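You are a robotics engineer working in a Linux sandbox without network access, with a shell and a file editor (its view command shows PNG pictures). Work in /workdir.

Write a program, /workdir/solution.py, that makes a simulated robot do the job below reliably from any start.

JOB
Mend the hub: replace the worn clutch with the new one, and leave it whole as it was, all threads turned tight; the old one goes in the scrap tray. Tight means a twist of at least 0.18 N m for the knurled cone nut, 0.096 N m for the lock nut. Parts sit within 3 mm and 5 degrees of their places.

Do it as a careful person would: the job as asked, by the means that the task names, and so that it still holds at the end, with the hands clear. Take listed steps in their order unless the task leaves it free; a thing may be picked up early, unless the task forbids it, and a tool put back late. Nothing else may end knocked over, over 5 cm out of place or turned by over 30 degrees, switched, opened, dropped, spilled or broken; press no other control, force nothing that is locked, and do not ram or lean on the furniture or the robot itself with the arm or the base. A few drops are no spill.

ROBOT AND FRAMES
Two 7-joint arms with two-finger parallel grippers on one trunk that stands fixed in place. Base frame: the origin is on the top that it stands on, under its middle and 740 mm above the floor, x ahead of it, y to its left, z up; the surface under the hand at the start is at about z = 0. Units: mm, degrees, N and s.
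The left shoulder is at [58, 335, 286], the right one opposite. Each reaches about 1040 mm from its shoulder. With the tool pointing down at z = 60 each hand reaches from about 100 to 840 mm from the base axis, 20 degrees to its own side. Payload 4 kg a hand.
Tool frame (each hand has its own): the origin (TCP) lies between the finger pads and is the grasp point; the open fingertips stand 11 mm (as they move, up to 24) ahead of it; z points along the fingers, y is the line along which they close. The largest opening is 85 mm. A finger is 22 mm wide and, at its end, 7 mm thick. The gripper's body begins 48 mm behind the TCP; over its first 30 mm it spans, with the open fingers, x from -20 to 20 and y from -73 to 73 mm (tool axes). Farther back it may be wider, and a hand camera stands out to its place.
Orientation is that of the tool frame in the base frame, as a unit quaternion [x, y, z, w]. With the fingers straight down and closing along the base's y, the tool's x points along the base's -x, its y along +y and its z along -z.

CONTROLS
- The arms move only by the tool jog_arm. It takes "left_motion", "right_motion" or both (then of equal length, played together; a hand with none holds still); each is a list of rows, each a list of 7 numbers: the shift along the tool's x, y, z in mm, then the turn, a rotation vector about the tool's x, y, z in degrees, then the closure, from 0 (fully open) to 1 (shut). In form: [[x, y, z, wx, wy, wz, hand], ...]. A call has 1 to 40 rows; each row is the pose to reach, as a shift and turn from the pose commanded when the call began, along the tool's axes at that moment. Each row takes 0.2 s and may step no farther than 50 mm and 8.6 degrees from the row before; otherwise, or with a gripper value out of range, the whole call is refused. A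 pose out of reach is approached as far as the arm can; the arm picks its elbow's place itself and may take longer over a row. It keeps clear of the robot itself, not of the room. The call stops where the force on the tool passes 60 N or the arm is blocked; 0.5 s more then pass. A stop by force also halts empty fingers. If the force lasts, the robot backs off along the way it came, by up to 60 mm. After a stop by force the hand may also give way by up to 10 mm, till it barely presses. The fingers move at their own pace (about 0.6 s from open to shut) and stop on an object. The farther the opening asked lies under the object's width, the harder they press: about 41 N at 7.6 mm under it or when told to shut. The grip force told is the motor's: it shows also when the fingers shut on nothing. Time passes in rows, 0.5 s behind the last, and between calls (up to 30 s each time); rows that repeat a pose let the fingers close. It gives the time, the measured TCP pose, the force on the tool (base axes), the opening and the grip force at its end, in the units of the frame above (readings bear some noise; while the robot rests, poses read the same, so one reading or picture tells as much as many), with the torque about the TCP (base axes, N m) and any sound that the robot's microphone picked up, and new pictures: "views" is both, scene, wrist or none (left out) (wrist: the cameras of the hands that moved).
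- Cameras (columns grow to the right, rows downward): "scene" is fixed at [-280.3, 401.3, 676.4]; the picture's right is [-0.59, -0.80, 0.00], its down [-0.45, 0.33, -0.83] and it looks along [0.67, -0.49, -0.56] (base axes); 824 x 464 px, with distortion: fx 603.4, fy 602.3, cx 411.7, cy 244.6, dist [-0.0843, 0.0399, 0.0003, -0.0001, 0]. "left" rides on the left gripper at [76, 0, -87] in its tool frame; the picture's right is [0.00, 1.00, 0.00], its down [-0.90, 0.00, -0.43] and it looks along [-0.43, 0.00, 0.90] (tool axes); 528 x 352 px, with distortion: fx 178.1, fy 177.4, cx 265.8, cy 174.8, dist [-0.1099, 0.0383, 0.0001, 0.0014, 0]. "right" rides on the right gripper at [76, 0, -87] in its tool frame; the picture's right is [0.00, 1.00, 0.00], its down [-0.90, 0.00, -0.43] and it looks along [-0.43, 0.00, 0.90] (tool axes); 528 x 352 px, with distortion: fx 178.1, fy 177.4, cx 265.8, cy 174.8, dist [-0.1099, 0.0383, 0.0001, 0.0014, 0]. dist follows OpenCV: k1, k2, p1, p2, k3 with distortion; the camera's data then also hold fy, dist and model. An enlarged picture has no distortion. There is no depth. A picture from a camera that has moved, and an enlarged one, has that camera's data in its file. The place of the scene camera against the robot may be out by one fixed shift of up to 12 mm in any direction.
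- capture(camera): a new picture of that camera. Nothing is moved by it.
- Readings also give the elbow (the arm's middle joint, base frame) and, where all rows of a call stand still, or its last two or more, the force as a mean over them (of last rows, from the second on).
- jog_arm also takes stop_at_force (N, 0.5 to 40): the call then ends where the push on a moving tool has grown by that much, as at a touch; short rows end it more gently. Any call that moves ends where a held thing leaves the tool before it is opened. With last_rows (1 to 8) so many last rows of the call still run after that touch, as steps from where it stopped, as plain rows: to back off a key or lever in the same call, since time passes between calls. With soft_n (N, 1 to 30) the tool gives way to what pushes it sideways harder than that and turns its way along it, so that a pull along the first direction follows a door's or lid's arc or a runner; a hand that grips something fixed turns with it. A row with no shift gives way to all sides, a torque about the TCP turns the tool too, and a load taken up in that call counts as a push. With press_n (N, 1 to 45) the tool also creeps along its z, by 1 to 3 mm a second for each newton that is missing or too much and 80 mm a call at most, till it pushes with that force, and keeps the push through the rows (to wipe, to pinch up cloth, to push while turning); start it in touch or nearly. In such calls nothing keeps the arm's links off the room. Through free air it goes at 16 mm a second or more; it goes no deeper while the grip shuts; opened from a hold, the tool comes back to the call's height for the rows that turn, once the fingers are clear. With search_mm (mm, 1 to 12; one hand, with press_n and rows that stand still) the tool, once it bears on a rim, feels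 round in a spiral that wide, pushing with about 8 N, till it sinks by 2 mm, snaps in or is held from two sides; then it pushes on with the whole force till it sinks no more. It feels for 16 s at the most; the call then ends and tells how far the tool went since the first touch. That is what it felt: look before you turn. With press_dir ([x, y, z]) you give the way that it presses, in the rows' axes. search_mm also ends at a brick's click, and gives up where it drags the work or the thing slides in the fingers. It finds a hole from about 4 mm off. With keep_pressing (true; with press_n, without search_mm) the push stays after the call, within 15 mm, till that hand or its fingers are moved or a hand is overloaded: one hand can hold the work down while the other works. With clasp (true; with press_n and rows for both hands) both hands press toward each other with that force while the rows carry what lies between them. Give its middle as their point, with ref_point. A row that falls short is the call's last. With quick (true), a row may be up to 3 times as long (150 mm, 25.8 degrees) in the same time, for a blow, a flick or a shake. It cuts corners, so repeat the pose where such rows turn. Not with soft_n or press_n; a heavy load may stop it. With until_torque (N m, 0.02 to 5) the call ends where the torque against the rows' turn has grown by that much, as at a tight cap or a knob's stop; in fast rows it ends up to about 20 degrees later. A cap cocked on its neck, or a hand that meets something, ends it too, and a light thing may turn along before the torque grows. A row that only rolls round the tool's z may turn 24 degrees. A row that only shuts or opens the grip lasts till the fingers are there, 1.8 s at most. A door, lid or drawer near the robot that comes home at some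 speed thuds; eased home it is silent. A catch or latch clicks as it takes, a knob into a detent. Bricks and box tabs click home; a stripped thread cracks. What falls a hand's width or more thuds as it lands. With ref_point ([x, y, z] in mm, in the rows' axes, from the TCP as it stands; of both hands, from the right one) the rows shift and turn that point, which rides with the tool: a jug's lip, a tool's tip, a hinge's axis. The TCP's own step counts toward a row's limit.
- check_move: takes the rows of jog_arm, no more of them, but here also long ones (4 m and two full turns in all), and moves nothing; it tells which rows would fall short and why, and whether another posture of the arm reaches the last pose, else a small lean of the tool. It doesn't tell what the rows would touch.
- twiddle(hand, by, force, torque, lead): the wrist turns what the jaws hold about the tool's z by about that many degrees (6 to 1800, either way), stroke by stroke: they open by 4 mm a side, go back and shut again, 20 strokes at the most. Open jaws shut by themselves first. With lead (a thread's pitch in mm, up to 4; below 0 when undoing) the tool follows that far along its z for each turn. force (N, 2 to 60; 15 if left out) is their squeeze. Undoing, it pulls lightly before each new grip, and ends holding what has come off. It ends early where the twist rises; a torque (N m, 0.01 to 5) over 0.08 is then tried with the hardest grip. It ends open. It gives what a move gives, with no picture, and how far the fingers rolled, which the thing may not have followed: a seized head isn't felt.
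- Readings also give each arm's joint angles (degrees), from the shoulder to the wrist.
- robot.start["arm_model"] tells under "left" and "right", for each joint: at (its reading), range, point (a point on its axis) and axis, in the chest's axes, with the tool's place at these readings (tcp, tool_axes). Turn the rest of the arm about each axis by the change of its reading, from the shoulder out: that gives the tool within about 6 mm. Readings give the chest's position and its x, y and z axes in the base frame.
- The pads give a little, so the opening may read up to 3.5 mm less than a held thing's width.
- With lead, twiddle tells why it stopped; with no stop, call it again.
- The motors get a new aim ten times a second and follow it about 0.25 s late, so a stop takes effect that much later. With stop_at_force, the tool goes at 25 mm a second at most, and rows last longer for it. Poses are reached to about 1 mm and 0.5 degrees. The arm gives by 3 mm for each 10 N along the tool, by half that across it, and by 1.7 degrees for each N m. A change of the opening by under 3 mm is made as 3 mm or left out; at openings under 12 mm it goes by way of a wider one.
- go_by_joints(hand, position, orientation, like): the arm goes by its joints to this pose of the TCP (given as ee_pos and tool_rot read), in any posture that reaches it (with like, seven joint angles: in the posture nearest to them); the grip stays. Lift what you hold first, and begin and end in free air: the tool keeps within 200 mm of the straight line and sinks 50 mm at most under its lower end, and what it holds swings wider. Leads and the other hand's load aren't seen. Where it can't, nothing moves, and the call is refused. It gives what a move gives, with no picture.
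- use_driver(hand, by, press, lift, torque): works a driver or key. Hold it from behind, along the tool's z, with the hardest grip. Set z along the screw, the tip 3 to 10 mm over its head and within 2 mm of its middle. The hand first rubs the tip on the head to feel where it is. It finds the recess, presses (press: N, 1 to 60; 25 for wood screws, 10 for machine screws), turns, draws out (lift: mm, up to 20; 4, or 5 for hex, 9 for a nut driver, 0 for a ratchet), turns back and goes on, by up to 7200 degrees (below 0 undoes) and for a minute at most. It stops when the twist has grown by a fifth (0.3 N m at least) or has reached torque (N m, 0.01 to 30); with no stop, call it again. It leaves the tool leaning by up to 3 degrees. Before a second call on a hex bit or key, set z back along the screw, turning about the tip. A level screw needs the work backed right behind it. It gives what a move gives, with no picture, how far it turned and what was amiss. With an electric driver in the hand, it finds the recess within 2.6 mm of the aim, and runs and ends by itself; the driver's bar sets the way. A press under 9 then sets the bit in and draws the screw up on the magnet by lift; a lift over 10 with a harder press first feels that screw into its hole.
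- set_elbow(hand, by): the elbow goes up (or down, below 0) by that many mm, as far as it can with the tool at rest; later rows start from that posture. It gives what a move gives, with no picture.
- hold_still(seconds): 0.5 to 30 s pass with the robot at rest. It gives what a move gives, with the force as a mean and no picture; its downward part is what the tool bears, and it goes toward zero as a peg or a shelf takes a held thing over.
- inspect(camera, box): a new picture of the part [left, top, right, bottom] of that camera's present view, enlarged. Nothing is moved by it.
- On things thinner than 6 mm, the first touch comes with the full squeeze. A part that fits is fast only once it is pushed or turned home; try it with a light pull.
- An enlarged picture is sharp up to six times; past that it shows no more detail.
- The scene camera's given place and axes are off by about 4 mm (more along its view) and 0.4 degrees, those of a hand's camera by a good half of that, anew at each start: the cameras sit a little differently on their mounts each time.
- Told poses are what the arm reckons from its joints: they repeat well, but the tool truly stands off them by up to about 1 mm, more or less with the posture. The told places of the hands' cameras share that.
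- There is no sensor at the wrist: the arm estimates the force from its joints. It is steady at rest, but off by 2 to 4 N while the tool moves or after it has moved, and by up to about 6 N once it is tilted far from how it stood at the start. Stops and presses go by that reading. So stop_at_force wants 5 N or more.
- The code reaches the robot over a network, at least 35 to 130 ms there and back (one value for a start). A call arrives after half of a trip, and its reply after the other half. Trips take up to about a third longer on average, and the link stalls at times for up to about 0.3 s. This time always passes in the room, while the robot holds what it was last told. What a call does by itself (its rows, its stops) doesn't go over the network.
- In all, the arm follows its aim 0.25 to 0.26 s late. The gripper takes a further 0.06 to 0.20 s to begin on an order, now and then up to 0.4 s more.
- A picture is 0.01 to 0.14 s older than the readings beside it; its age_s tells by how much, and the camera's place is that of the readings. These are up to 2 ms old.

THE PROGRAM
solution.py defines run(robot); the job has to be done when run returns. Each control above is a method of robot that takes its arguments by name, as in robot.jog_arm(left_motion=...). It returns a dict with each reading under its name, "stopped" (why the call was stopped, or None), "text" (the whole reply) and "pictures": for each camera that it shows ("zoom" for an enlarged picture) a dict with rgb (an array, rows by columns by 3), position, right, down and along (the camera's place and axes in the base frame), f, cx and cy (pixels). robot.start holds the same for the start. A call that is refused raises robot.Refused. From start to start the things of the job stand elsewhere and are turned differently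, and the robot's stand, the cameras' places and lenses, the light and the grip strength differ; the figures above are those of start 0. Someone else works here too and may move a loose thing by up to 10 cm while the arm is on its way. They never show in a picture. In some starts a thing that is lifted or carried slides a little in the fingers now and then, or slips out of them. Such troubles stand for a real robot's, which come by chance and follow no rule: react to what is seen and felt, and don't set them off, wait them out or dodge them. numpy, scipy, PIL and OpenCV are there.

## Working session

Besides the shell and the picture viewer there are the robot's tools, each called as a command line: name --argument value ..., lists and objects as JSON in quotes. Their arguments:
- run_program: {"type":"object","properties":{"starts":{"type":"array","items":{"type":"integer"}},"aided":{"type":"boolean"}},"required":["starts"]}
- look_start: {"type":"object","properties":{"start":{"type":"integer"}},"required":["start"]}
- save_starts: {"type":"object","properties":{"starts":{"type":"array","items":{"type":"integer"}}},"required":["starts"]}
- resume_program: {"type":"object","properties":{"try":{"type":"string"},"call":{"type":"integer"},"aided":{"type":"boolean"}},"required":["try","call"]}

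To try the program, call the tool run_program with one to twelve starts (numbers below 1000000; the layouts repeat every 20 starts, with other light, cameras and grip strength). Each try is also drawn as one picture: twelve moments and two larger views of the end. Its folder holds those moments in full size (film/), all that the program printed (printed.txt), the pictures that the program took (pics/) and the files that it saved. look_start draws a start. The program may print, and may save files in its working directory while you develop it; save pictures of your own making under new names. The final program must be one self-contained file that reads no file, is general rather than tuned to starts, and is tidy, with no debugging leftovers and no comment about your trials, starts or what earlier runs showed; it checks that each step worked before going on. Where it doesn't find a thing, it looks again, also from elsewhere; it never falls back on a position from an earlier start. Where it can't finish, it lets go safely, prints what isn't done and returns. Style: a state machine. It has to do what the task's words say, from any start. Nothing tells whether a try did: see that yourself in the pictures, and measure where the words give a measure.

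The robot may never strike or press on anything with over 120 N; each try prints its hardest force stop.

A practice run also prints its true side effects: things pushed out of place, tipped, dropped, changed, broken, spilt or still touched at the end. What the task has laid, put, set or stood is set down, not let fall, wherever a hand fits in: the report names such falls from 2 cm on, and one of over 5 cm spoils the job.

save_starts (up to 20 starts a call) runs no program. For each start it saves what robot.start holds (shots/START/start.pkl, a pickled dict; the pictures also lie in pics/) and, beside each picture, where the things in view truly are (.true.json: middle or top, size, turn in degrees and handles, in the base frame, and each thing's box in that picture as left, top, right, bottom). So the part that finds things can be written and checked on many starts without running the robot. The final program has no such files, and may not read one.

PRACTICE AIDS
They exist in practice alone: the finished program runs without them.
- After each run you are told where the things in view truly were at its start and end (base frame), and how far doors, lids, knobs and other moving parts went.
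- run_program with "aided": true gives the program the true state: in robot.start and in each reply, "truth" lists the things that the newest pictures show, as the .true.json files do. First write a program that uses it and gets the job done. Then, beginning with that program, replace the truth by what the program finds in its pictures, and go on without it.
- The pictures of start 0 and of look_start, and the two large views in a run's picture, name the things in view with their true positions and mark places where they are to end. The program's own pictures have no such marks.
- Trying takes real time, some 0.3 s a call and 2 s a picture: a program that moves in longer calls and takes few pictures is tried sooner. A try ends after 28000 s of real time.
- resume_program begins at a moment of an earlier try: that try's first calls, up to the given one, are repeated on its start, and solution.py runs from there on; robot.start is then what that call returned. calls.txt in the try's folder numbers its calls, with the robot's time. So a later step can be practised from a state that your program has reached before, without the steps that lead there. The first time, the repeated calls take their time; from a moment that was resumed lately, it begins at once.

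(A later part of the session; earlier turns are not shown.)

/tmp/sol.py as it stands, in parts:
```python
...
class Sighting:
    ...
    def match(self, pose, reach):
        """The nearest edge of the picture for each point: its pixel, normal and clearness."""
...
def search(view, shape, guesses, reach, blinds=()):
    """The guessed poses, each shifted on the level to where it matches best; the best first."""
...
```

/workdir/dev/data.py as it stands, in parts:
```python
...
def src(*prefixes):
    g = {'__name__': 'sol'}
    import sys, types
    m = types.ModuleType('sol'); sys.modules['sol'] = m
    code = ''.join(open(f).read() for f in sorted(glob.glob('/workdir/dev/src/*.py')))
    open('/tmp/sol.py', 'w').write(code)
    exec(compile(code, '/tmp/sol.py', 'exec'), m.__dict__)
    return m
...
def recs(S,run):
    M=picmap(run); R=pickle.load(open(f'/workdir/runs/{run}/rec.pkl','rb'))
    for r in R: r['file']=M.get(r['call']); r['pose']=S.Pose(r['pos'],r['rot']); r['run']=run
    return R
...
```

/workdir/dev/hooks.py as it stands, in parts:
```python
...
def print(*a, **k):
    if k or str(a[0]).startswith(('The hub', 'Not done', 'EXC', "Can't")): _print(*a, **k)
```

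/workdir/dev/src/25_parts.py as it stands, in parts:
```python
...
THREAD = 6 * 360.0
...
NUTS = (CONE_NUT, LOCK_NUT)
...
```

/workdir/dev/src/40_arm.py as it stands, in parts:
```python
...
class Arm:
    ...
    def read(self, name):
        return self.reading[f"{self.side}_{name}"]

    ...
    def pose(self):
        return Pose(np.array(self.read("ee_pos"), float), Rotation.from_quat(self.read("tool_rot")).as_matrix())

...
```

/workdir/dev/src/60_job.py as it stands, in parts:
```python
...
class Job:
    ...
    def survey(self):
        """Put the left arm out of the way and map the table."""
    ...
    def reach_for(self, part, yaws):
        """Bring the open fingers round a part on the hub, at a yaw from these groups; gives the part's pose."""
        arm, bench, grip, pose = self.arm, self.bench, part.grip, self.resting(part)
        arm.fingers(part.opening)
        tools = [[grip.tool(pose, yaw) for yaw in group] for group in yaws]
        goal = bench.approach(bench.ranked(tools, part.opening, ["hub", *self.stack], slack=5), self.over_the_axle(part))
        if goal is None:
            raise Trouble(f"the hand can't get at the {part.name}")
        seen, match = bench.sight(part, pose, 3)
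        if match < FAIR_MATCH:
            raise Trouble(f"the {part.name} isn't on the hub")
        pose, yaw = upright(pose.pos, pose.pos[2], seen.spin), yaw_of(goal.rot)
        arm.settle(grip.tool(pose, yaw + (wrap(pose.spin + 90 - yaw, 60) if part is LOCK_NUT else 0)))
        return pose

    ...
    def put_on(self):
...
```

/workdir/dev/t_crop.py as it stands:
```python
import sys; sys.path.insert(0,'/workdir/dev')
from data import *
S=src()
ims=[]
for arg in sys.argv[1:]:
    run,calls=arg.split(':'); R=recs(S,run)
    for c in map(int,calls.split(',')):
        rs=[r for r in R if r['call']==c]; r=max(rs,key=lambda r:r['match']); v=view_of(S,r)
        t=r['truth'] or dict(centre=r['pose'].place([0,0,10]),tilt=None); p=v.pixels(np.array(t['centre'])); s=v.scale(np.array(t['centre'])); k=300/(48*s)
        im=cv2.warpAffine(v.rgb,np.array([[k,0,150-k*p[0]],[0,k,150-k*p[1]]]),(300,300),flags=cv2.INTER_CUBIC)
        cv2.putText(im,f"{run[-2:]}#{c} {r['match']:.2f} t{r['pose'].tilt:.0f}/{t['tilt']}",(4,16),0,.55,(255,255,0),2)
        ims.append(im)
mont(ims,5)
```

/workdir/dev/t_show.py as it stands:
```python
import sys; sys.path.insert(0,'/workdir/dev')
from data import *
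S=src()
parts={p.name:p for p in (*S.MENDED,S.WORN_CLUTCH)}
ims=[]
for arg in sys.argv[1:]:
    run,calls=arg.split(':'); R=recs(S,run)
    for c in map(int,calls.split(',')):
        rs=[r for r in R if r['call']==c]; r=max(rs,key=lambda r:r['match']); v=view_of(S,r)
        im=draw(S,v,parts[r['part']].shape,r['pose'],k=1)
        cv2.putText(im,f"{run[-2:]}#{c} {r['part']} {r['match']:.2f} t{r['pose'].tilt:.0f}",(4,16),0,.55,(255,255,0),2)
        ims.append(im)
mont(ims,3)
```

```bash
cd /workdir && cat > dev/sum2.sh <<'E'
#!/bin/bash
# one line per loss: truth, what the search gave, and what followed
for r in "$@"; do dev/sum.sh $r | python3 -c "
import sys,re
L=sys.stdin.read().split('\n'); print(L[0]); last=None;n=0
for l in L[1:]:
    l=re.sub(r'near \[.*?\] truth ','',l); l=re.sub(r'\.0\b','',l); l=re.sub(r'#\d+ (?=\w+#)',' ',l)
    l=re.sub(r'^survey.*?(?=\w+#\d+ [\[!])','',l); l=l.replace('LOST ','').replace('isn\'t on the hub','not@hub')
    key=re.sub(r'[\d.-]+','',l)
    if key==last: n+=1; continue
    if n: print('   (x%d more)'%n); n=0
    last=key; print(l[:${W:-330}])
"; done
E
chmod +x dev/sum2.sh; dev/sum2.sh runs/023_start4{0,2,3,4}
```

```text
== runs/023_start40
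set_dow#162 [inj shell 2] search_#167 
   shell ([119, 113, 31], 92, -161) <#175 0.09 90> <#201 0.16 90> <#205 0.46 90> take_of scrap#215 [inj worn clutch 10] search_#220 
   worn clutch ([357, -56, 12], 0, 61) <#230 0.36 0> <#234 0.12 0> <#262 0.86 0> pick_up scrap pick_up put_on#305 [inj new clutch 0] search_#311 
   new clutch ([361, -4, 12], 0, -30) <#319 0.04 90> <#347 0.57 0> pick_up set_dow pick_up put_on pick_up set_dow search_#424 
   shell ([221, -69, 29], 90, 170) <#432 0.46 90> pick_up set_dow pick_up put_on#471 [inj shell 4] take_of#477 !the shell not@hub! search_#487 
   shell ([130, -510, 37], 0, -83) <#495 0.09 90> <#522 0.18 180> <#529 0.17 180> <#533 0.14 119> <#540 0.27 90> <#544 0.19 91> <#566 0.18 180> <#573 0.11 90> <#580 0.12 62> <#586 0.14 90> <#593 0.07 90> <#627 0.19 180> <#631 0.27 90> <#635 0.26 84> pick_up pick_up set_dow pick_up#658 !the hand can't get at the shell! ... give_u

== runs/023_start42
scrap#180 [inj worn clutch 5] search_#186 
   worn clutch ([213, -126, 12], 180, 108) <#196 0.06 106> <#222 0.66 180> pick_up scrap find_tr scrap find_tr scrap find_tr scrap find_tr scrap find_tr scrap find_tr scrap find_tr scrap find_tr scrap find_tr scrap find_tr scrap find_tr scrap find_tr scrap find_tr scrap find_tr scrap find_tr scrap find_tr scrap find_tr scrap fin

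== runs/023_start43
set_dow#79 [inj lock nut 1] take_of#84 !the lock nut not@hub! search_#94 
   lock nut ([265, 108, 5], 180, 47) <#102 0.08 90> <#128 0.85 0> unscrew take_of set_dow take_of set_dow take_of set_dow#201 [inj shell 11] search_#206 
   shell ([278, -233, 31], 90, -88) <#214 0.12 90> <#240 0.60 90> take_of scrap#252 [inj worn clutch 9] take_of#259 !the worn clutch not@hub! search_#271 
   worn clutch ([273, -12, 16], 90, 39) <#279 0.72 90> pick_up scrap pick_up put_on#321 [inj new clutch 12] take_of#327 !the new clutch not@hub! search_#338 
   new clutch ([344, 16, 12], 0, 33) <#348 0.11 137> <#375 0.16 90> <#382 0.17 90> <#386 0.13 106> <#390 0.25 119> <#394 0.19 20> <#401 0.14 106> <#423 0.02 90> <#429 0.05 106> <#436 0.56 0> pick_up put_on pick_up set_dow search_#486 
   shell ([356, -34, 31], 90, 110) <#496 0.27 90> <#500 0.24 90> pick_up set_dow pick_up put_on#539 [inj shell 4] take_of#545 !the shell not@hub! search_#555 
   shell ([332, 75, 31], 90, -89) <#563 0.20 90> <#590 0.59 90> pick_up set_dow search_#611 
   shell ([337, -8, 29], 90, -100) <#619 0.49 90> pick_up set_dow pick_up put_on pick_up put_on pick_up put_on screw_o pick_up set_dow pick_up put_on screw_o#811 !the lock nut doesn't get tight! ... screw_o#1653 !the hand can't get at the lock nut! ... give_up#1712

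== runs/023_start44
set_dow#126 [inj cone nut 3] take_of#131 !the cone nut not@hub! search_#141 
   cone nut ([234, 76, 12], 90, 91) <#149 0.07 90> <#176 0.59 90> take_of set_dow take_of set_dow take_of scrap#227 [inj worn clutch 6] search_#236 
   worn clutch ([226, -364, 12], 0, 84) <#246 0.17 106> <#275 0.83 0> pick_up scrap#290 [inj worn clutch 2] search_#302 
   worn clutch ([263, -349, 16], 90, 32) <#312 0.23 106> <#318 0.07 105> <#343 0.65 90> pick_up scrap search_#370 
   worn clutch ([242, -244, 20], 90, -90) <#378 0.61 90> pick_up put_on pick_up put_on#421 [inj shell 4] take_of put_on pick_up put_on#462 [SLIP p=[ 429.9 -259.4 235.4]] search_#467 
   sprocket ([372, -167, 16], 180, -150) <#475 0.05 59> <#502 0.72 180> pick_up set_dow#515 !the right arm stopped short: no room! pick_up search_#539 
   sprocket ([460, -287, 16], 0, 26) <#548 0.68 0> pick_up put_on pick_up set_dow search_#599 
   cone nut ([219, 71, 12], 90, -30) <#609 0.61 90> pick_up set_dow pick_up put_on#649 [inj cone nut 0] take_of#655 !the cone nut not@hub! search_#665 
   cone nut ([212, 78, 6], 0, 36) <#673 0.46 90> pick_up#673 !the hand can't get at the cone nut! ... give_up#755
```

```bash
cd /workdir && dev/sum2.sh runs/023_start4{5,6,7,8}
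```

```text
== runs/023_start45
set_dow#160 [inj shell 1] take_of#165 !the shell not@hub! search_#175 
   shell ([431, 14, 31], 90, -83) <#183 0.08 90> <#211 0.47 90> take_of scrap#221 [inj worn clutch 1] take_of#226 !the fingers missed the worn clutch! search_#239 
   worn clutch ([338, -3, 16], 90, 27) <#247 0.18 90> <#274 0.69 90> pick_up scrap pick_up put_on pick_up#332 !the hand can't get at the shell! ... give_up#434

== runs/023_start46
set_dow#119 [inj cone nut 1] take_of#124 !the cone nut not@hub! search_#134 
   cone nut ([356, 49, 6], 180, -102) <#142 0.21 41> <#171 0.77 0> take_of set_dow take_of set_dow take_of scrap#220 [inj worn clutch 8] search_#226 
   worn clutch ([415, -285, 16], 0, 18) <#236 0.12 90> <#263 0.72 0> pick_up put_on#276 [inj new clutch 10] take_of#282 !the new clutch not@hub! search_#293 
   new clutch ([307, 140, 16], 106, -144) <#303 0.13 90> <#330 0.49 106> pick_up set_dow search_#353 
   new clutch ([330, 149, 16], 90, -161) <#363 0.41 90> <#367 0.42 90> pick_up set_dow pick_up put_on#407 [inj new clutch 1] take_of#413 !the new clutch not@hub! search_#423 
   new clutch ([261, 182, 16], 90, -34) <#453 0.58 90> pick_up set_dow search_#475 
   new clutch ([330, 149, 16], 90, -10) <#485 0.63 90> pick_up set_dow pick_up put_on pick_up put_on pick_up put_on pick_up put_on screw_o#623 !the cone nut doesn't get tight! ... screw_o#1500 !the hand can't get at the cone nut! ... give_up#1567

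== runs/023_start47
set_dow#167 [inj shell 5] search_#172 
   shell ([533, 180, 31], 90, 113) <#180 0.12 0> <#206 0.54 90> take_of scrap pick_up put_on pick_up set_dow search_#277 
   shell ([147, 140, 31], 90, -170) <#285 0.36 90> <#292 0.60 90> pick_up set_dow pick_up put_on#329 [inj shell 4] search_#335 
   shell ([249, 204, 31], 90, -160) <#345 0.12 90> <#369 0.57 90> pick_up set_dow search_#390 
   shell ([160, 139, 31], 90, -180) <#398 0.54 90> pick_up set_dow search_#423 
   (x3 more)
   shell ([150, 139, 29], 90, 180) <#526 0.38 90> <#530 0.52 90> pick_up set_dow search_#555 
   (x1 more)
   shell ([150, 140, 29], 90, -180) <#600 0.53 90> pick_up set_dow search_#625 
   shell ([150, 139, 29], 90, -180) <#633 0.41 90> <#637 0.49 90> pick_up set_dow search_#662 
   shell ([150, 140, 29], 90, 180) <#670 0.53 90> pick_up set_dow search_#695 
   (x1 more)
   shell ([150, 139, 29], 90, 180) <#736 0.44 90> <#740 0.40 90> pick_up set_dow search_#761 
   shell ([150, 144, 29], 90, -170) <#769 0.50 90> pick_up set_dow search_#790 
   (x1 more)
   shell ([150, 140, 29], 90, 180) <#831 0.36 90> <#835 0.51 90> pick_up set_dow search_#860 
   shell ([151, 141, 29], 90, 180) <#868 0.54 90> pick_up set_dow search_#893 
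   shell ([150, 139, 29], 90, 180) <#901 0.33 90> <#905 0.21 89> <#932 0.36 90> <#936 0.52 90> pick_up set_dow search_#960 
   shell ([150, 139, 29], 90, -180) <#968 0.33 90> <#972 0.17 89> <#999 0.33 90> <#1003 0.21 89> <#1010 0.17 90> <#1014 0.15 139> <#1036 0.34 90> <#1040 0.19 90> <#1044 0.16 90> <#1049 0.25 90> <#1053 0.04 89> <#1058 0.11 90> <#1064 0.17 90> <#1068 0.11 90> <#1105 0.54 90> pick_up set_dow search_#1129 
   shell ([150, 139, 29], 90, 180) <#1137 0.53 90> pick_up set_dow search_#1162 
   shell ([150, 139, 29], 90, 180) <#1170 0.35 90> <#1174 0.50 90> pick_up set_dow search_#1199 
   shell ([150, 139, 29], 90, -180) <#1207 0.53 90> pick_up set_dow search_#1232 
   (x2 more)
   shell ([150, 139, 29], 90, -180) <#1306 0.37 90> <#1310 0.50 90> pick_up set_dow search_#1335 
   (x1 more)
   shell ([150, 139, 29], 90, 180) <#1380 0.53 90> pick_up#1380 [SLIP p=[148.9 134.3 70.4]] search_#1400 
   shell ([152, 124, 29], 90, 179) <#1408 0.62 90> pick_up set_dow search_#1433 
   shell ([151, 139, 29], 90, 180) <#1441 0.52 90> pick_up#1441 [SLIP p=[150.2 134.3 69.8]] search_#1461 
   shell ([149, 124, 29], 90, -180) <#1469 0.62 90> pick_up set_dow search_#1494 
   (x4 more)
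   shell ([150, 139, 29], 90, -180) <#1634 0.37 90> <#1638 0.51 90> pick_up set_dow search_#1663 
   shell ([150, 139, 29], 90, -180) <#1671 0.52 90> pick_up set_dow search_#1696 
   shell ([150, 139, 29], 90, -180) <#1704 0.35 90> <#1708 0.49 90> pick_up set_dow search_#1733 
   (x1 more)
   shell ([150, 140, 29], 90, 180) <#1778 0.53 90> pick_up set_dow search_#1803 
   (x2 more)
   shell ([150, 140, 29], 90, 180) <#1877 0.53 90> pick_up give_up set_dow#1896

== runs/023_start48
set_dow#79 [inj lock nut 2] search_#84 
   lock nut ([169, 68, 36], 0, 163) <#93 0.04 90> <#118 0.31 90> <#122 0.18 89> <#127 0.22 90> <#131 0.26 91> pick_up#131 !the hand can't get at the lock nut! ... give_up#334
```

```bash
cd /workdir
f=runs/023_start43/log.txt; sed -n '/STATE put_on #79/,/STATE screw_on/p' $f | tail -7 | cut -c1-200; sed -n '/STATE screw_on #811/,$p' $f | head -22 | cut -c1-170; echo; f=runs/023_start46/log.txt; grep -B7 -A8 "STATE screw_on #623" $f | cut -c1-200; echo; grep -B7 -m1 "STATE screw_on" runs/021_start31/log.txt | cut -c1-200
```

```text
  #806 jog7 t=1352 p=[210.6  99.7 174.7] yaw=20 ln=0.1 F=[2 1 3] w=18.7 g=39 q3567=[8, -4, 56, -46] ez=659 
  #807 jog2 t=1353 p=[210.3  99.8 168.9] yaw=20 ln=0.1 F=[2 3 4] w=18.7 g=39 q3567=[8, -5, 55, -46] ez=658 
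  #808 jog1 t=1354 p=[209.7  99.  168. ] yaw=20 ln=0.1 F=[2 2 1] w=35.9 g=0 q3567=[8, -5, 55, -46] ez=658 
  #809 jog2 t=1355 p=[209.5  98.8 213.2] yaw=20 ln=-0.1 F=[ 1  0 -1] w=35.9 g=0 q3567=[8, -4, 62, -47] ez=668 
   #811 SEE lock nut hub m=0.53 [212.3  99.6 150.5] tilt=0 az=-10 err=[ 2.3 -0.4  5.5] ttilt=180 tyaw=50.0 
   #811 SEE lock nut hub m=0.56 [212.1  99.6 150. ] tilt=0 az=-10 err=[ 2.1 -0.4  5. ] ttilt=180 tyaw=50.0 
STATE screw_on #811 t=1356 stack=5 held=None
STATE screw_on #811 t=1356 stack=5 held=None
  #813 jog1 t=1357 p=[209.7  98.5 217. ] yaw=20 ln=-0.2 F=[ 2 -1 -1] w=35.9 g=0 q3567=[8, -4, 63, -47] ez=669 
  #814 jog11 t=1360 p=[209.6  99.4 216.8] yaw=106 ln=-0.0 F=[ 2 -1  2] w=35.9 g=0 q3567=[-11, 5, 63, 30] ez=668 
  #815 jog11 t=1362 p=[209.7  99.6 216.5] yaw=191 ln=0.1 F=[ 1 -1  2] w=35.9 g=0 q3567=[-33, 16, 65, 105] ez=658 
   APPROACH n=6 got=0
   #817 SEE lock nut hub m=0.45 [207.3  98.7 150.8] tilt=0 az=-10 err=[-2.7 -1.3  5.8] ttilt=180 tyaw=50.0 
   #817 SEE lock nut hub m=0.48 [207.4  98.8 150.5] tilt=0 az=-10 err=[-2.6 -1.2  5.5] ttilt=180 tyaw=50.0 
  #818 jog4 t=1365 p=[209.5  98.8 170.7] yaw=200 ln=0.0 F=[ 1 -1  1] w=35.9 g=0 q3567=[-32, 19, 58, 112] ez=645 
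  #820 jog24 t=1374 p=[210.1  99.4 171.5] yaw=200 ln=-0.1 F=[3 0 0] w=28.9 g=0 q3567=[-81, 56, 80, 82] ez=531 
  #821 jog24 t=1382 p=[209.8  99.5 170.1] yaw=200 ln=0.0 F=[ 2  0 -1] w=29.1 g=0 q3567=[-81, 56, 80, 82] ez=531 
  #822 jog24 t=1390 p=[209.7  98.9 169.4] yaw=200 ln=0.1 F=[ 2 -1  0] w=29.1 g=0 q3567=[-81, 56, 79, 81] ez=530 
  #823 jog24 t=1398 p=[210.2  99.4 169. ] yaw=200 ln=0.3 F=[ 0 -1  1] w=29.1 g=0 q3567=[-81, 56, 80, 82] ez=528 
  #824 jog24 t=1406 p=[209.9  99.4 168.5] yaw=200 ln=-0.2 F=[1 0 2] w=29.1 g=0 q3567=[-83, 58, 81, 80] ez=521 
  #825 jog24 t=1414 p=[210.  100.  168.2] yaw=200 ln=-0.1 F=[ 0 -1  2] w=29.1 g=0 q3567=[-80, 55, 79, 82] ez=534 
  #826 jog24 t=1422 p=[210.2  99.8 167.3] yaw=200 ln=-0.2 F=[ 1 -1  1] w=29.1 g=0 q3567=[-80, 55, 78, 82] ez=534 
  #827 jog24 t=1430 p=[209.9  99.4 166.1] yaw=200 ln=-0.2 F=[ 2 -1  1] w=29.1 g=0 q3567=[-81, 57, 80, 80] ez=527 
  #828 jog18 t=1436 p=[210.4  99.2 166. ] yaw=200 ln=0.1 F=[ 2 -1  1] w=29.1 g=0 q3567=[-82, 56, 80, 81] ez=526 
  #829 jog1 t=1437 p=[210.3  99.4 165.7] yaw=200 ln=0.1 F=[ 1 -1  1] w=18.7 g=40 q3567=[-81, 56, 79, 81] ez=526 
  #830 jog2 t=1438 p=[210.6  99.5 165.6] yaw=190 ln=-0.0 F=[1 1 1] w=18.7 g=40 q3567=[-79, 55, 78, 72] ez=536 
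  #831 jog2 t=1439 p=[209.9  99.5 165.3] yaw=180 ln=-0.1 F=[-1  0  3] w=18.7 g=40 q3567=[-77, 53, 76, 63] ez=546 
  #832 jog2 t=1440 p=[209.7  99.6 165.3] yaw=170 ln=-0.1 F=[ 2 -2  0] w=18.7 g=40 q3567=[-76, 52, 75, 54] ez=551 
  #833 jog2 t=1441 p=[209.9  99.7 165.3] yaw=160 ln=-0.2 F=[ 2 -1  1] w=18.7 g=40 q3567=[-73, 50, 74, 46] ez=560 

  #616 jog1 t=966 p=[209.8 100.8 182.9] yaw=80 ln=-0.0 F=[3 2 0] w=26.1 g=36 q3567=[8, -4, 58, 13] ez=661 
  #618 jog7 t=969 p=[210.3 101.2 173.7] yaw=80 ln=-0.0 F=[1 2 1] w=26.1 g=37 q3567=[8, -4, 56, 14] ez=658 
  #619 jog4 t=971 p=[210.2 101.  155.2] yaw=80 ln=0.1 F=[0 4 1] w=26.1 g=37 q3567=[7, -5, 53, 14] ez=653 
  #620 jog1 t=972 p=[210.  100.  155.1] yaw=80 ln=0.0 F=[0 2 0] w=42.1 g=0 q3567=[7, -4, 53, 13] ez=654 
  #621 jog2 t=973 p=[209.6 100.7 200.7] yaw=80 ln=0.1 F=[ 1  2 -1] w=42.1 g=0 q3567=[7, -4, 60, 12] ez=665 
   #623 SEE cone nut hub m=0.36 [210.9 103.5 139.9] tilt=0 az=20 err=[0.9 3.5 5.9] ttilt=180 tyaw=-82.0 
   #623 SEE cone nut hub m=0.35 [210.8 103.4 139.7] tilt=0 az=20 err=[0.8 3.4 5.7] ttilt=180 tyaw=-82.0 
STATE screw_on #623 t=974 stack=4 held=None
  #625 jog1 t=975 p=[209.8 100.7 204.6] yaw=80 ln=0.0 F=[1 1 0] w=42.1 g=0 q3567=[7, -3, 61, 12] ez=666 
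  #626 jog14 t=979 p=[210.1 100.5 204.1] yaw=191 ln=-0.1 F=[0 0 0] w=42.1 g=0 q3567=[-18, 9, 62, 112] ez=662 
   APPROACH n=6 got=0
   #628 SEE cone nut hub m=0.28 [207.6 100.  139.9] tilt=0 az=20 err=[-2.4 -0.   5.9] ttilt=180 tyaw=-82.0 
   #628 SEE cone nut hub m=0.31 [207.7  99.9 139.7] tilt=0 az=20 err=[-2.3 -0.1  5.7] ttilt=180 tyaw=-82.0 
  #629 jog4 t=982 p=[210.2 100.5 160.5] yaw=191 ln=-0.2 F=[ 0  2 -1] w=42.1 g=0 q3567=[-18, 11, 55, 110] ez=651 
  #631 jog24 t=992 p=[210.8 100.6 160.2] yaw=191 ln=-0.1 F=[1 2 1] w=34.7 g=0 q3567=[-82, 58, 80, 70] ez=517 
  #632 jog24 t=1000 p=[210.5 100.8 159.2] yaw=191 ln=-0.0 F=[ 0  1 -1] w=34.7 g=0 q3567=[-75, 52, 74, 75] ez=549 

  #312 jog1 t=575 p=[161.3 102.2 187.9] yaw=60 ln=5.1 F=[-1  0  1] w=25.0 g=36 q3567=[-13, 9, 51, -25] ez=674 
  #314 jog7 t=578 p=[161.5 102.4 181. ] yaw=60 ln=5.0 F=[0 0 2] w=25.0 g=36 q3567=[-12, 9, 50, -26] ez=672 stopped in row 7 : TOUCH 
  #315 jog2 t=582 p=[160.2 100.4 160.4] yaw=60 ln=4.8 F=[1 0 0] w=25.0 g=36 q3567=[-12, 10, 46, -26] ez=667 the right tool went since the first touch: [-1.0, -1.7, -20.3] | stopped in row 2 : it sank 
  #316 jog1 t=583 p=[160.2 100.4 160.4] yaw=60 ln=4.8 F=[1 0 2] w=25.0 g=36 q3567=[-12, 10, 46, -26] ez=667 
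  #317 jog1 t=584 p=[160.2 100.7 159. ] yaw=60 ln=4.8 F=[1 0 0] w=41.9 g=0 q3567=[-12, 10, 46, -26] ez=667 
  #318 jog2 t=585 p=[160.  100.1 204.4] yaw=60 ln=4.9 F=[-1  0 -1] w=41.9 g=0 q3567=[-13, 8, 54, -25] ez=678 
   #320 SEE cone nut hub m=0.34 [161.  101.2 139.8] tilt=0 az=50 err=[ 1.   1.2 -0.2] ttilt=0 tyaw=167.0 
STATE screw_on #320 t=586 stack=4 held=None
```

```bash
cd /workdir && python3 dev/t_crop.py 023_start43:128,48 023_start46:171 023_start44:673 023_start48:118,127,131 023_start40:631,635 022_start41:120 && python3 - <<'E'
import sys; sys.path.insert(0,'/workdir/dev')
from data import *
S=src()
for run,part in (('023_start43','lock nut'),('023_start46','cone nut')):
    print([(r['call'],r['state'],r['kind'],round(r['match'],2),round(r['pose'].tilt),r['truth'] and r['truth']['tilt']) for r in recs(S,run) if r['part']==part][:22])
E
```

```text
[(24, 'measure_hub', 'hub', 0.76, 0, 0), (24, 'measure_hub', 'hub', 0.79, 0, 0), (28, 'measure_hub', 'hub', 0.86, 0, 0), (28, 'measure_hub', 'hub', 0.87, 0, 0), (32, 'measure_hub', 'hub', 0.82, 0, 0), (32, 'measure_hub', 'hub', 0.82, 0, 0), (36, 'measure_hub', 'hub', 0.8, 0, 0), (36, 'measure_hub', 'hub', 0.83, 0, 0), (55, 'unscrew', 'hub', 0.86, 0, 0), (55, 'unscrew', 'hub', 0.87, 0, 0), (75, 'take_off', 'hub', 0.88, 0, 0), (75, 'take_off', 'hub', 0.88, 0, 0), (90, 'take_off', 'hub', 0.14, 0, 180), (90, 'take_off', 'hub', 0.15, 0, 180), (102, 'search_for', 'table', 0.01, 0, 180), (102, 'search_for', 'table', 0.01, 0, 180), (102, 'search_for', 'table', 0.01, 0, 180), (102, 'search_for', 'table', 0.01, 0, 180), (102, 'search_for', 'table', 0.01, 0, 180), (102, 'search_for', 'table', 0.04, 90, 180), (102, 'search_for', 'table', 0.07, 90, 180), (102, 'search_for', 'table', 0.07, 90, 180)]
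[(95, 'unscrew', 'hub', 0.33, 0, 0), (95, 'unscrew', 'hub', 0.33, 0, 0), (115, 'take_off', 'hub', 0.37, 0, 0), (115, 'take_off', 'hub', 0.38, 0, 0), (130, 'take_off', 'hub', 0.05, 0, 180), (130, 'take_off', 'hub', 0.08, 0, 180), (142, 'search_for', 'table', 0.05, 0, 180), (142, 'search_for', 'table', 0.04, 0, 180), (142, 'search_for', 'table', 0.16, 90, 180), (142, 'search_for', 'table', 0.12, 90, 180), (142, 'search_for', 'table', 0.11, 90, 180), (142, 'search_for', 'table', 0.1, 90, 180), (142, 'search_for', 'table', 0.16, 90, 180), (142, 'search_for', 'table', 0.11, 180, 180), (142, 'search_for', 'table', 0.12, 180, 180), (142, 'search_for', 'table', 0.16, 42, 180), (142, 'search_for', 'table', 0.16, 42, 180), (142, 'search_for', 'table', 0.18, 40, 180), (142, 'search_for', 'table', 0.13, 40, 180), (142, 'search_for', 'table', 0.21, 41, 180), (171, 'search_for', 'table', 0.77, 0, 180), (171, 'search_for', 'table', 0.77, 0, 180)]
```

View /workdir/pics/a.png

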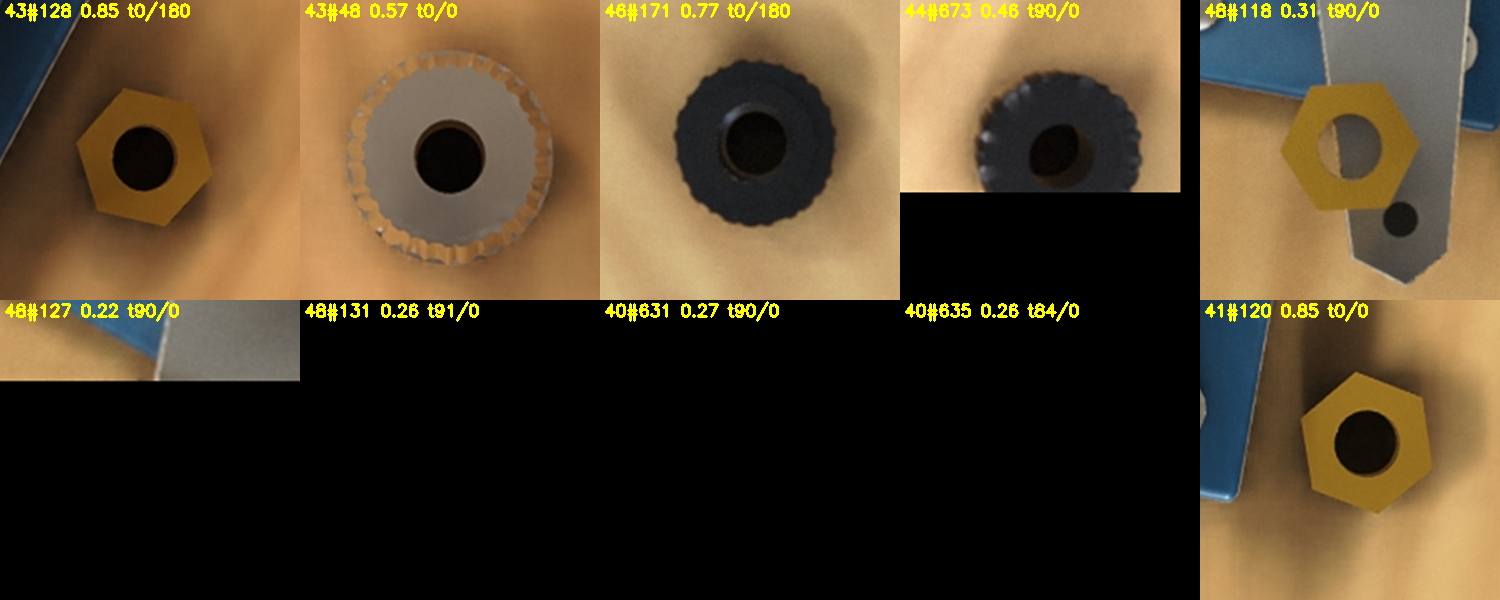

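```bash
cd /workdir
f=runs/023_start42/log.txt; awk '/STATE scrap/{n++} n==3' $f | head -24 | cut -c1-190; echo;  f=runs/023_start47/log.txt; sed -n '/STATE pick_up #398/,/STATE search_for/p' $f | cut -c1-230 | head -40
```

```text
STATE scrap #246 t=490 stack=0 held=worn clutch
  #248 jog14 t=494 p=[ 335.4 -239.2  299.8] yaw=260 ln=45.0 F=[ 1  0 -1] w=31.9 g=30 q3567=[10, 23, 97, -146] ez=673 
  #249 jog6 t=496 p=[ 334.9 -239.7  142.1] yaw=260 ln=45.0 F=[ 0  0 -2] w=31.9 g=30 q3567=[10, 21, 73, -154] ez=618 
   APPROACH n=24 got=0
   TRAY False [ 332.5 -255.     0. ] 
STATE find_tray #251 t=497 stack=0 held=worn clutch
  #253 jog6 t=500 p=[ 334.9 -238.8  300.7] yaw=260 ln=44.9 F=[ 1 -1 -2] w=31.9 g=30 q3567=[12, 23, 97, -145] ez=673 
  #254 jog14 t=503 p=[ 287.4 -240.3  300.2] yaw=-20 ln=11.9 F=[ 1  0 -2] w=31.9 g=30 q3567=[16, 16, 68, -65] ez=693 
   APPROACH n=24 got=0
   TRAY True [ 332.5 -255.     0. ] err=[2.5 1. ]

STATE pick_up #398 t=717 stack=1 held=None
  #399 jog1 t=724 p=[140.1  84.7 203.9] yaw=80 ln=11.9 F=[0 0 1] w=61.6 g=0 q3567=[-14, 5, 42, -4] ez=692 
  #400 check : row 5 (row 5: the arm would meet the other arm; short by 55.0 mm and 0.0 degrees; no clear posture re
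  #401 jog3 t=725 p=[140.7  84.9 319.9] yaw=80 ln=0.2 F=[ 1 -1 -1] w=61.6 g=0 q3567=[-15, 4, 79, -3] ez=690 
  #402 go_0 t=727 p=[159.  141.  319.9] yaw=90 ln=-0.1 F=[-1 -1  1] w=61.6 g=0 q3567=[2, -1, 83, 13] ez=671 
  #403 check : row 2, 3, 4 (row 2: joint 6 at its end (1 is at the shoulder); short by 1.0 mm and 7.0 degrees; no cl
   APPROACH n=1 got=None
  #405 jog1 t=728 p=[159.5 133.5 320.3] yaw=90 ln=-0.2 F=[ 0 -1  0] w=61.6 g=0 q3567=[2, -1, 82, 13] ez=674 
  #406 jog5 t=730 p=[159.3 133.2  99.6] yaw=90 ln=-0.1 F=[ 2  0 -1] w=61.6 g=0 q3567=[1, -1, 46, 14] ez=626 
   APPROACH n=1 got=0
   #408 SEE shell table m=0.54 [159.7 139.5  30.3] tilt=90 az=90 err=[-0.3  0.5 -0.7] ttilt=90 tyaw=-180.0 
   #408 SEE shell table m=0.54 [159.7 139.5  30.3] tilt=90 az=90 err=[-0.3  0.5 -0.7] ttilt=90 tyaw=-180.0 
  #409 jog7 t=733 p=[159.3 133.3  69.4] yaw=90 ln=0.4 F=[1 0 0] w=61.6 g=0 q3567=[1, -1, 41, 14] ez=614 
  #410 jog1 t=734 p=[159.4 133.2  69.6] yaw=90 ln=0.4 F=[ 1  0 -1] w=61.6 g=0 q3567=[1, -1, 41, 14] ez=614 
  #412 jog6 t=736 p=[159.6 133.4  43.8] yaw=90 ln=0.3 F=[0 0 0] w=61.6 g=0 q3567=[1, -1, 38, 14] ez=601 
  #414 jog1 t=739 p=[159.9 133.2  44. ] yaw=90 ln=0.4 F=[0 0 0] w=44.0 g=42 q3567=[1, -1, 38, 14] ez=601 
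  #415 jog6 t=740 p=[160.  133.5  69.9] yaw=90 ln=0.3 F=[-1 -1 -3] w=44.0 g=42 q3567=[0, -1, 42, 14] ez=614 
STATE set_down #415 t=740 stack=1 held=shell
  #417 jog1 t=741 p=[159.9 132.9  74.1] yaw=90 ln=0.3 F=[ 0 -1 -2] w=44.0 g=43 q3567=[0, -1, 42, 14] ez=616 
  #418 jog1 t=742 p=[150.  133.5  74.6] yaw=90 ln=0.3 F=[ 0 -1 -3] w=44.0 g=43 q3567=[0, -1, 42, 12] ez=617 
   APPROACH n=17 got=0
   #420 SEE shell held m=0.46 [149.3 138.8  59.9] tilt=90 az=90 err=[-0.7 -0.2 -1.1] ttilt=90 tyaw=180.0 seen-hold=[-0.8 -0.5  0.6] pitch=-0.0 true-hold=[-0.7  0.2 -0.5]
  #421 jog7 t=745 p=[150.1 133.9  43.8] yaw=90 ln=0.5 F=[ 0 -2  2] w=44.0 g=42 q3567=[0, -1, 37, 12] ez=602 
  #422 jog1 t=747 p=[149.8 133.8  44. ] yaw=90 ln=0.3 F=[ 0 -1 -1] w=78.3 g=0 q3567=[0, -1, 38, 12] ez=602 
  #423 jog3 t=748 p=[150.1 132.7  96. ] yaw=90 ln=0.0 F=[1 0 0] w=78.3 g=0 q3567=[0, 0, 45, 12] ez=626 
STATE search_for #423 t=748 stack=1 held=None
```

View /workdir/runs/023_start45/film.png

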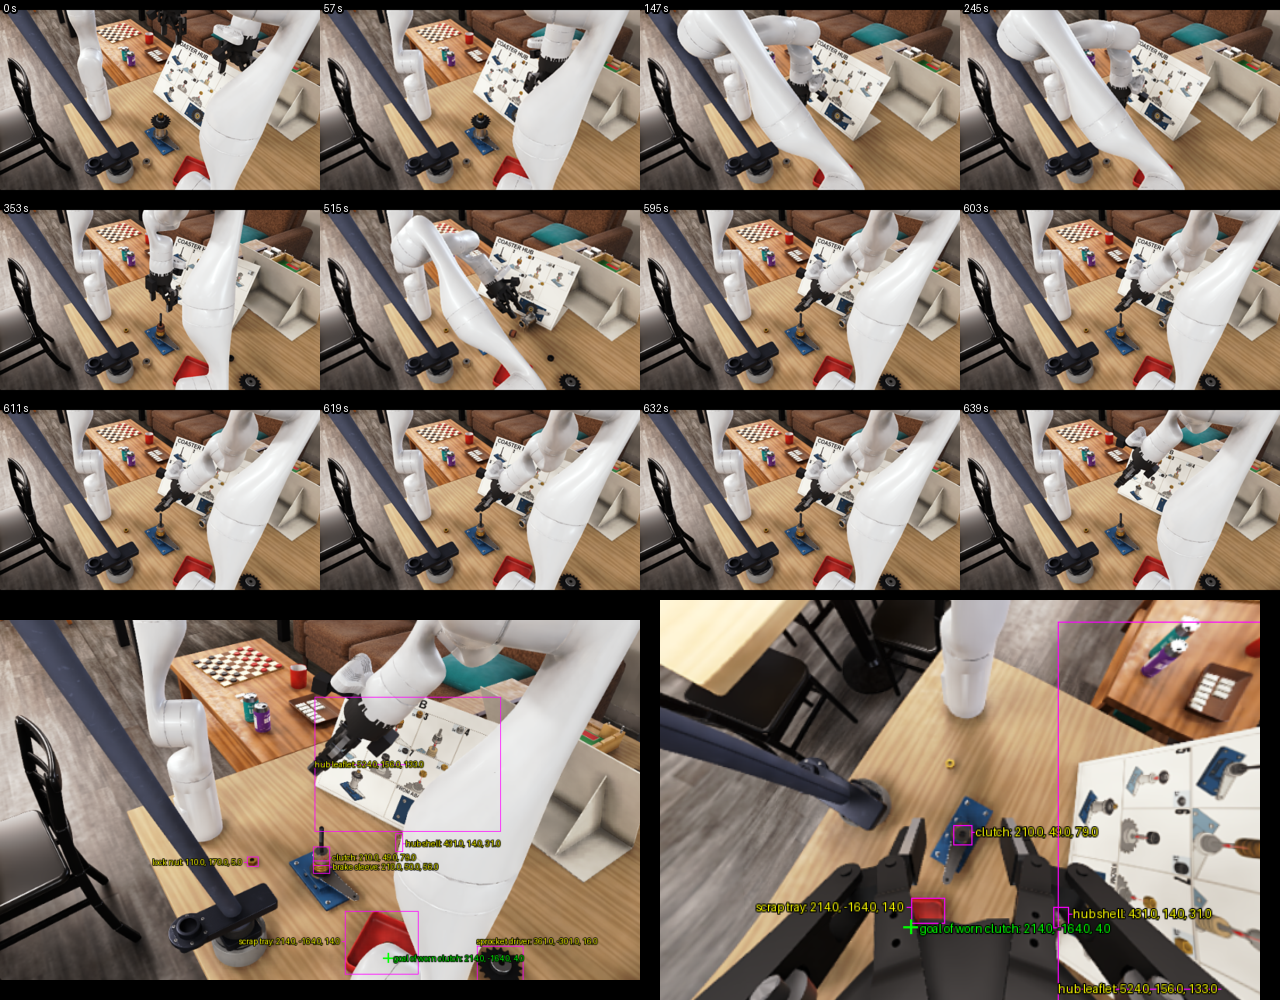

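```bash
cd /workdir && python3 - <<'E'
import re,glob
for f in sorted(glob.glob('runs/02[0-3]_*/log.txt')):
    L=open(f).read().split('\n'); out=[]
    for i,l in enumerate(L):
        m=re.match(r'STATE put_on.*held=(cone|lock)',l)
        if m:
            B=[]
            for x in L[i+1:]:
                if x.startswith('STATE'): break
                B.append(x)
            J=[x for x in B if ' jog' in x]; k=next((n for n,x in enumerate(J) if ' g=0 ' in x),None)
            if k and 'left the' not in J[k] and not any('INJECT' in x for x in B):
                z=float(re.search(r'p=\[(.*?)\]',J[k-1])[1].split()[2]); F=re.search(r'F=\[(.*?)\]',J[k-1])[1].split()[2]
                out.append(f"{m[1]} {z-(159.8 if m[1]=='cone' else 171.8):+.1f}/{F}{'T' if 'TOUCH' in J[k-1] else ''}{'H' if any('sank' in x or 'first touch' in x for x in J) else ''}")
    if out: print(f[5:16],out)
E
python3 dev/t_show.py 023_start43:496,500 023_start47:905,968 023_start40:631,635
```

```text
020_start29 ['cone -0.8/6', 'lock +0.4/0T']
020_start31 ['cone +0.9/8H', 'lock +0.0/3T']
021_start24 ['cone -0.2/3T', 'lock +0.5/1T']
021_start26 ['cone -0.1/2T', 'lock +1.2/8']
021_start31 ['cone +0.6/2H', 'lock +0.1/3T']
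021_start37 ['cone -0.1/2T', 'lock -0.1/9']
022_start41 ['cone +0.4/7', 'lock +0.5/7']
023_start43 ['cone -0.8/8', 'lock -2.9/4']
023_start46 ['cone -4.6/1']
```

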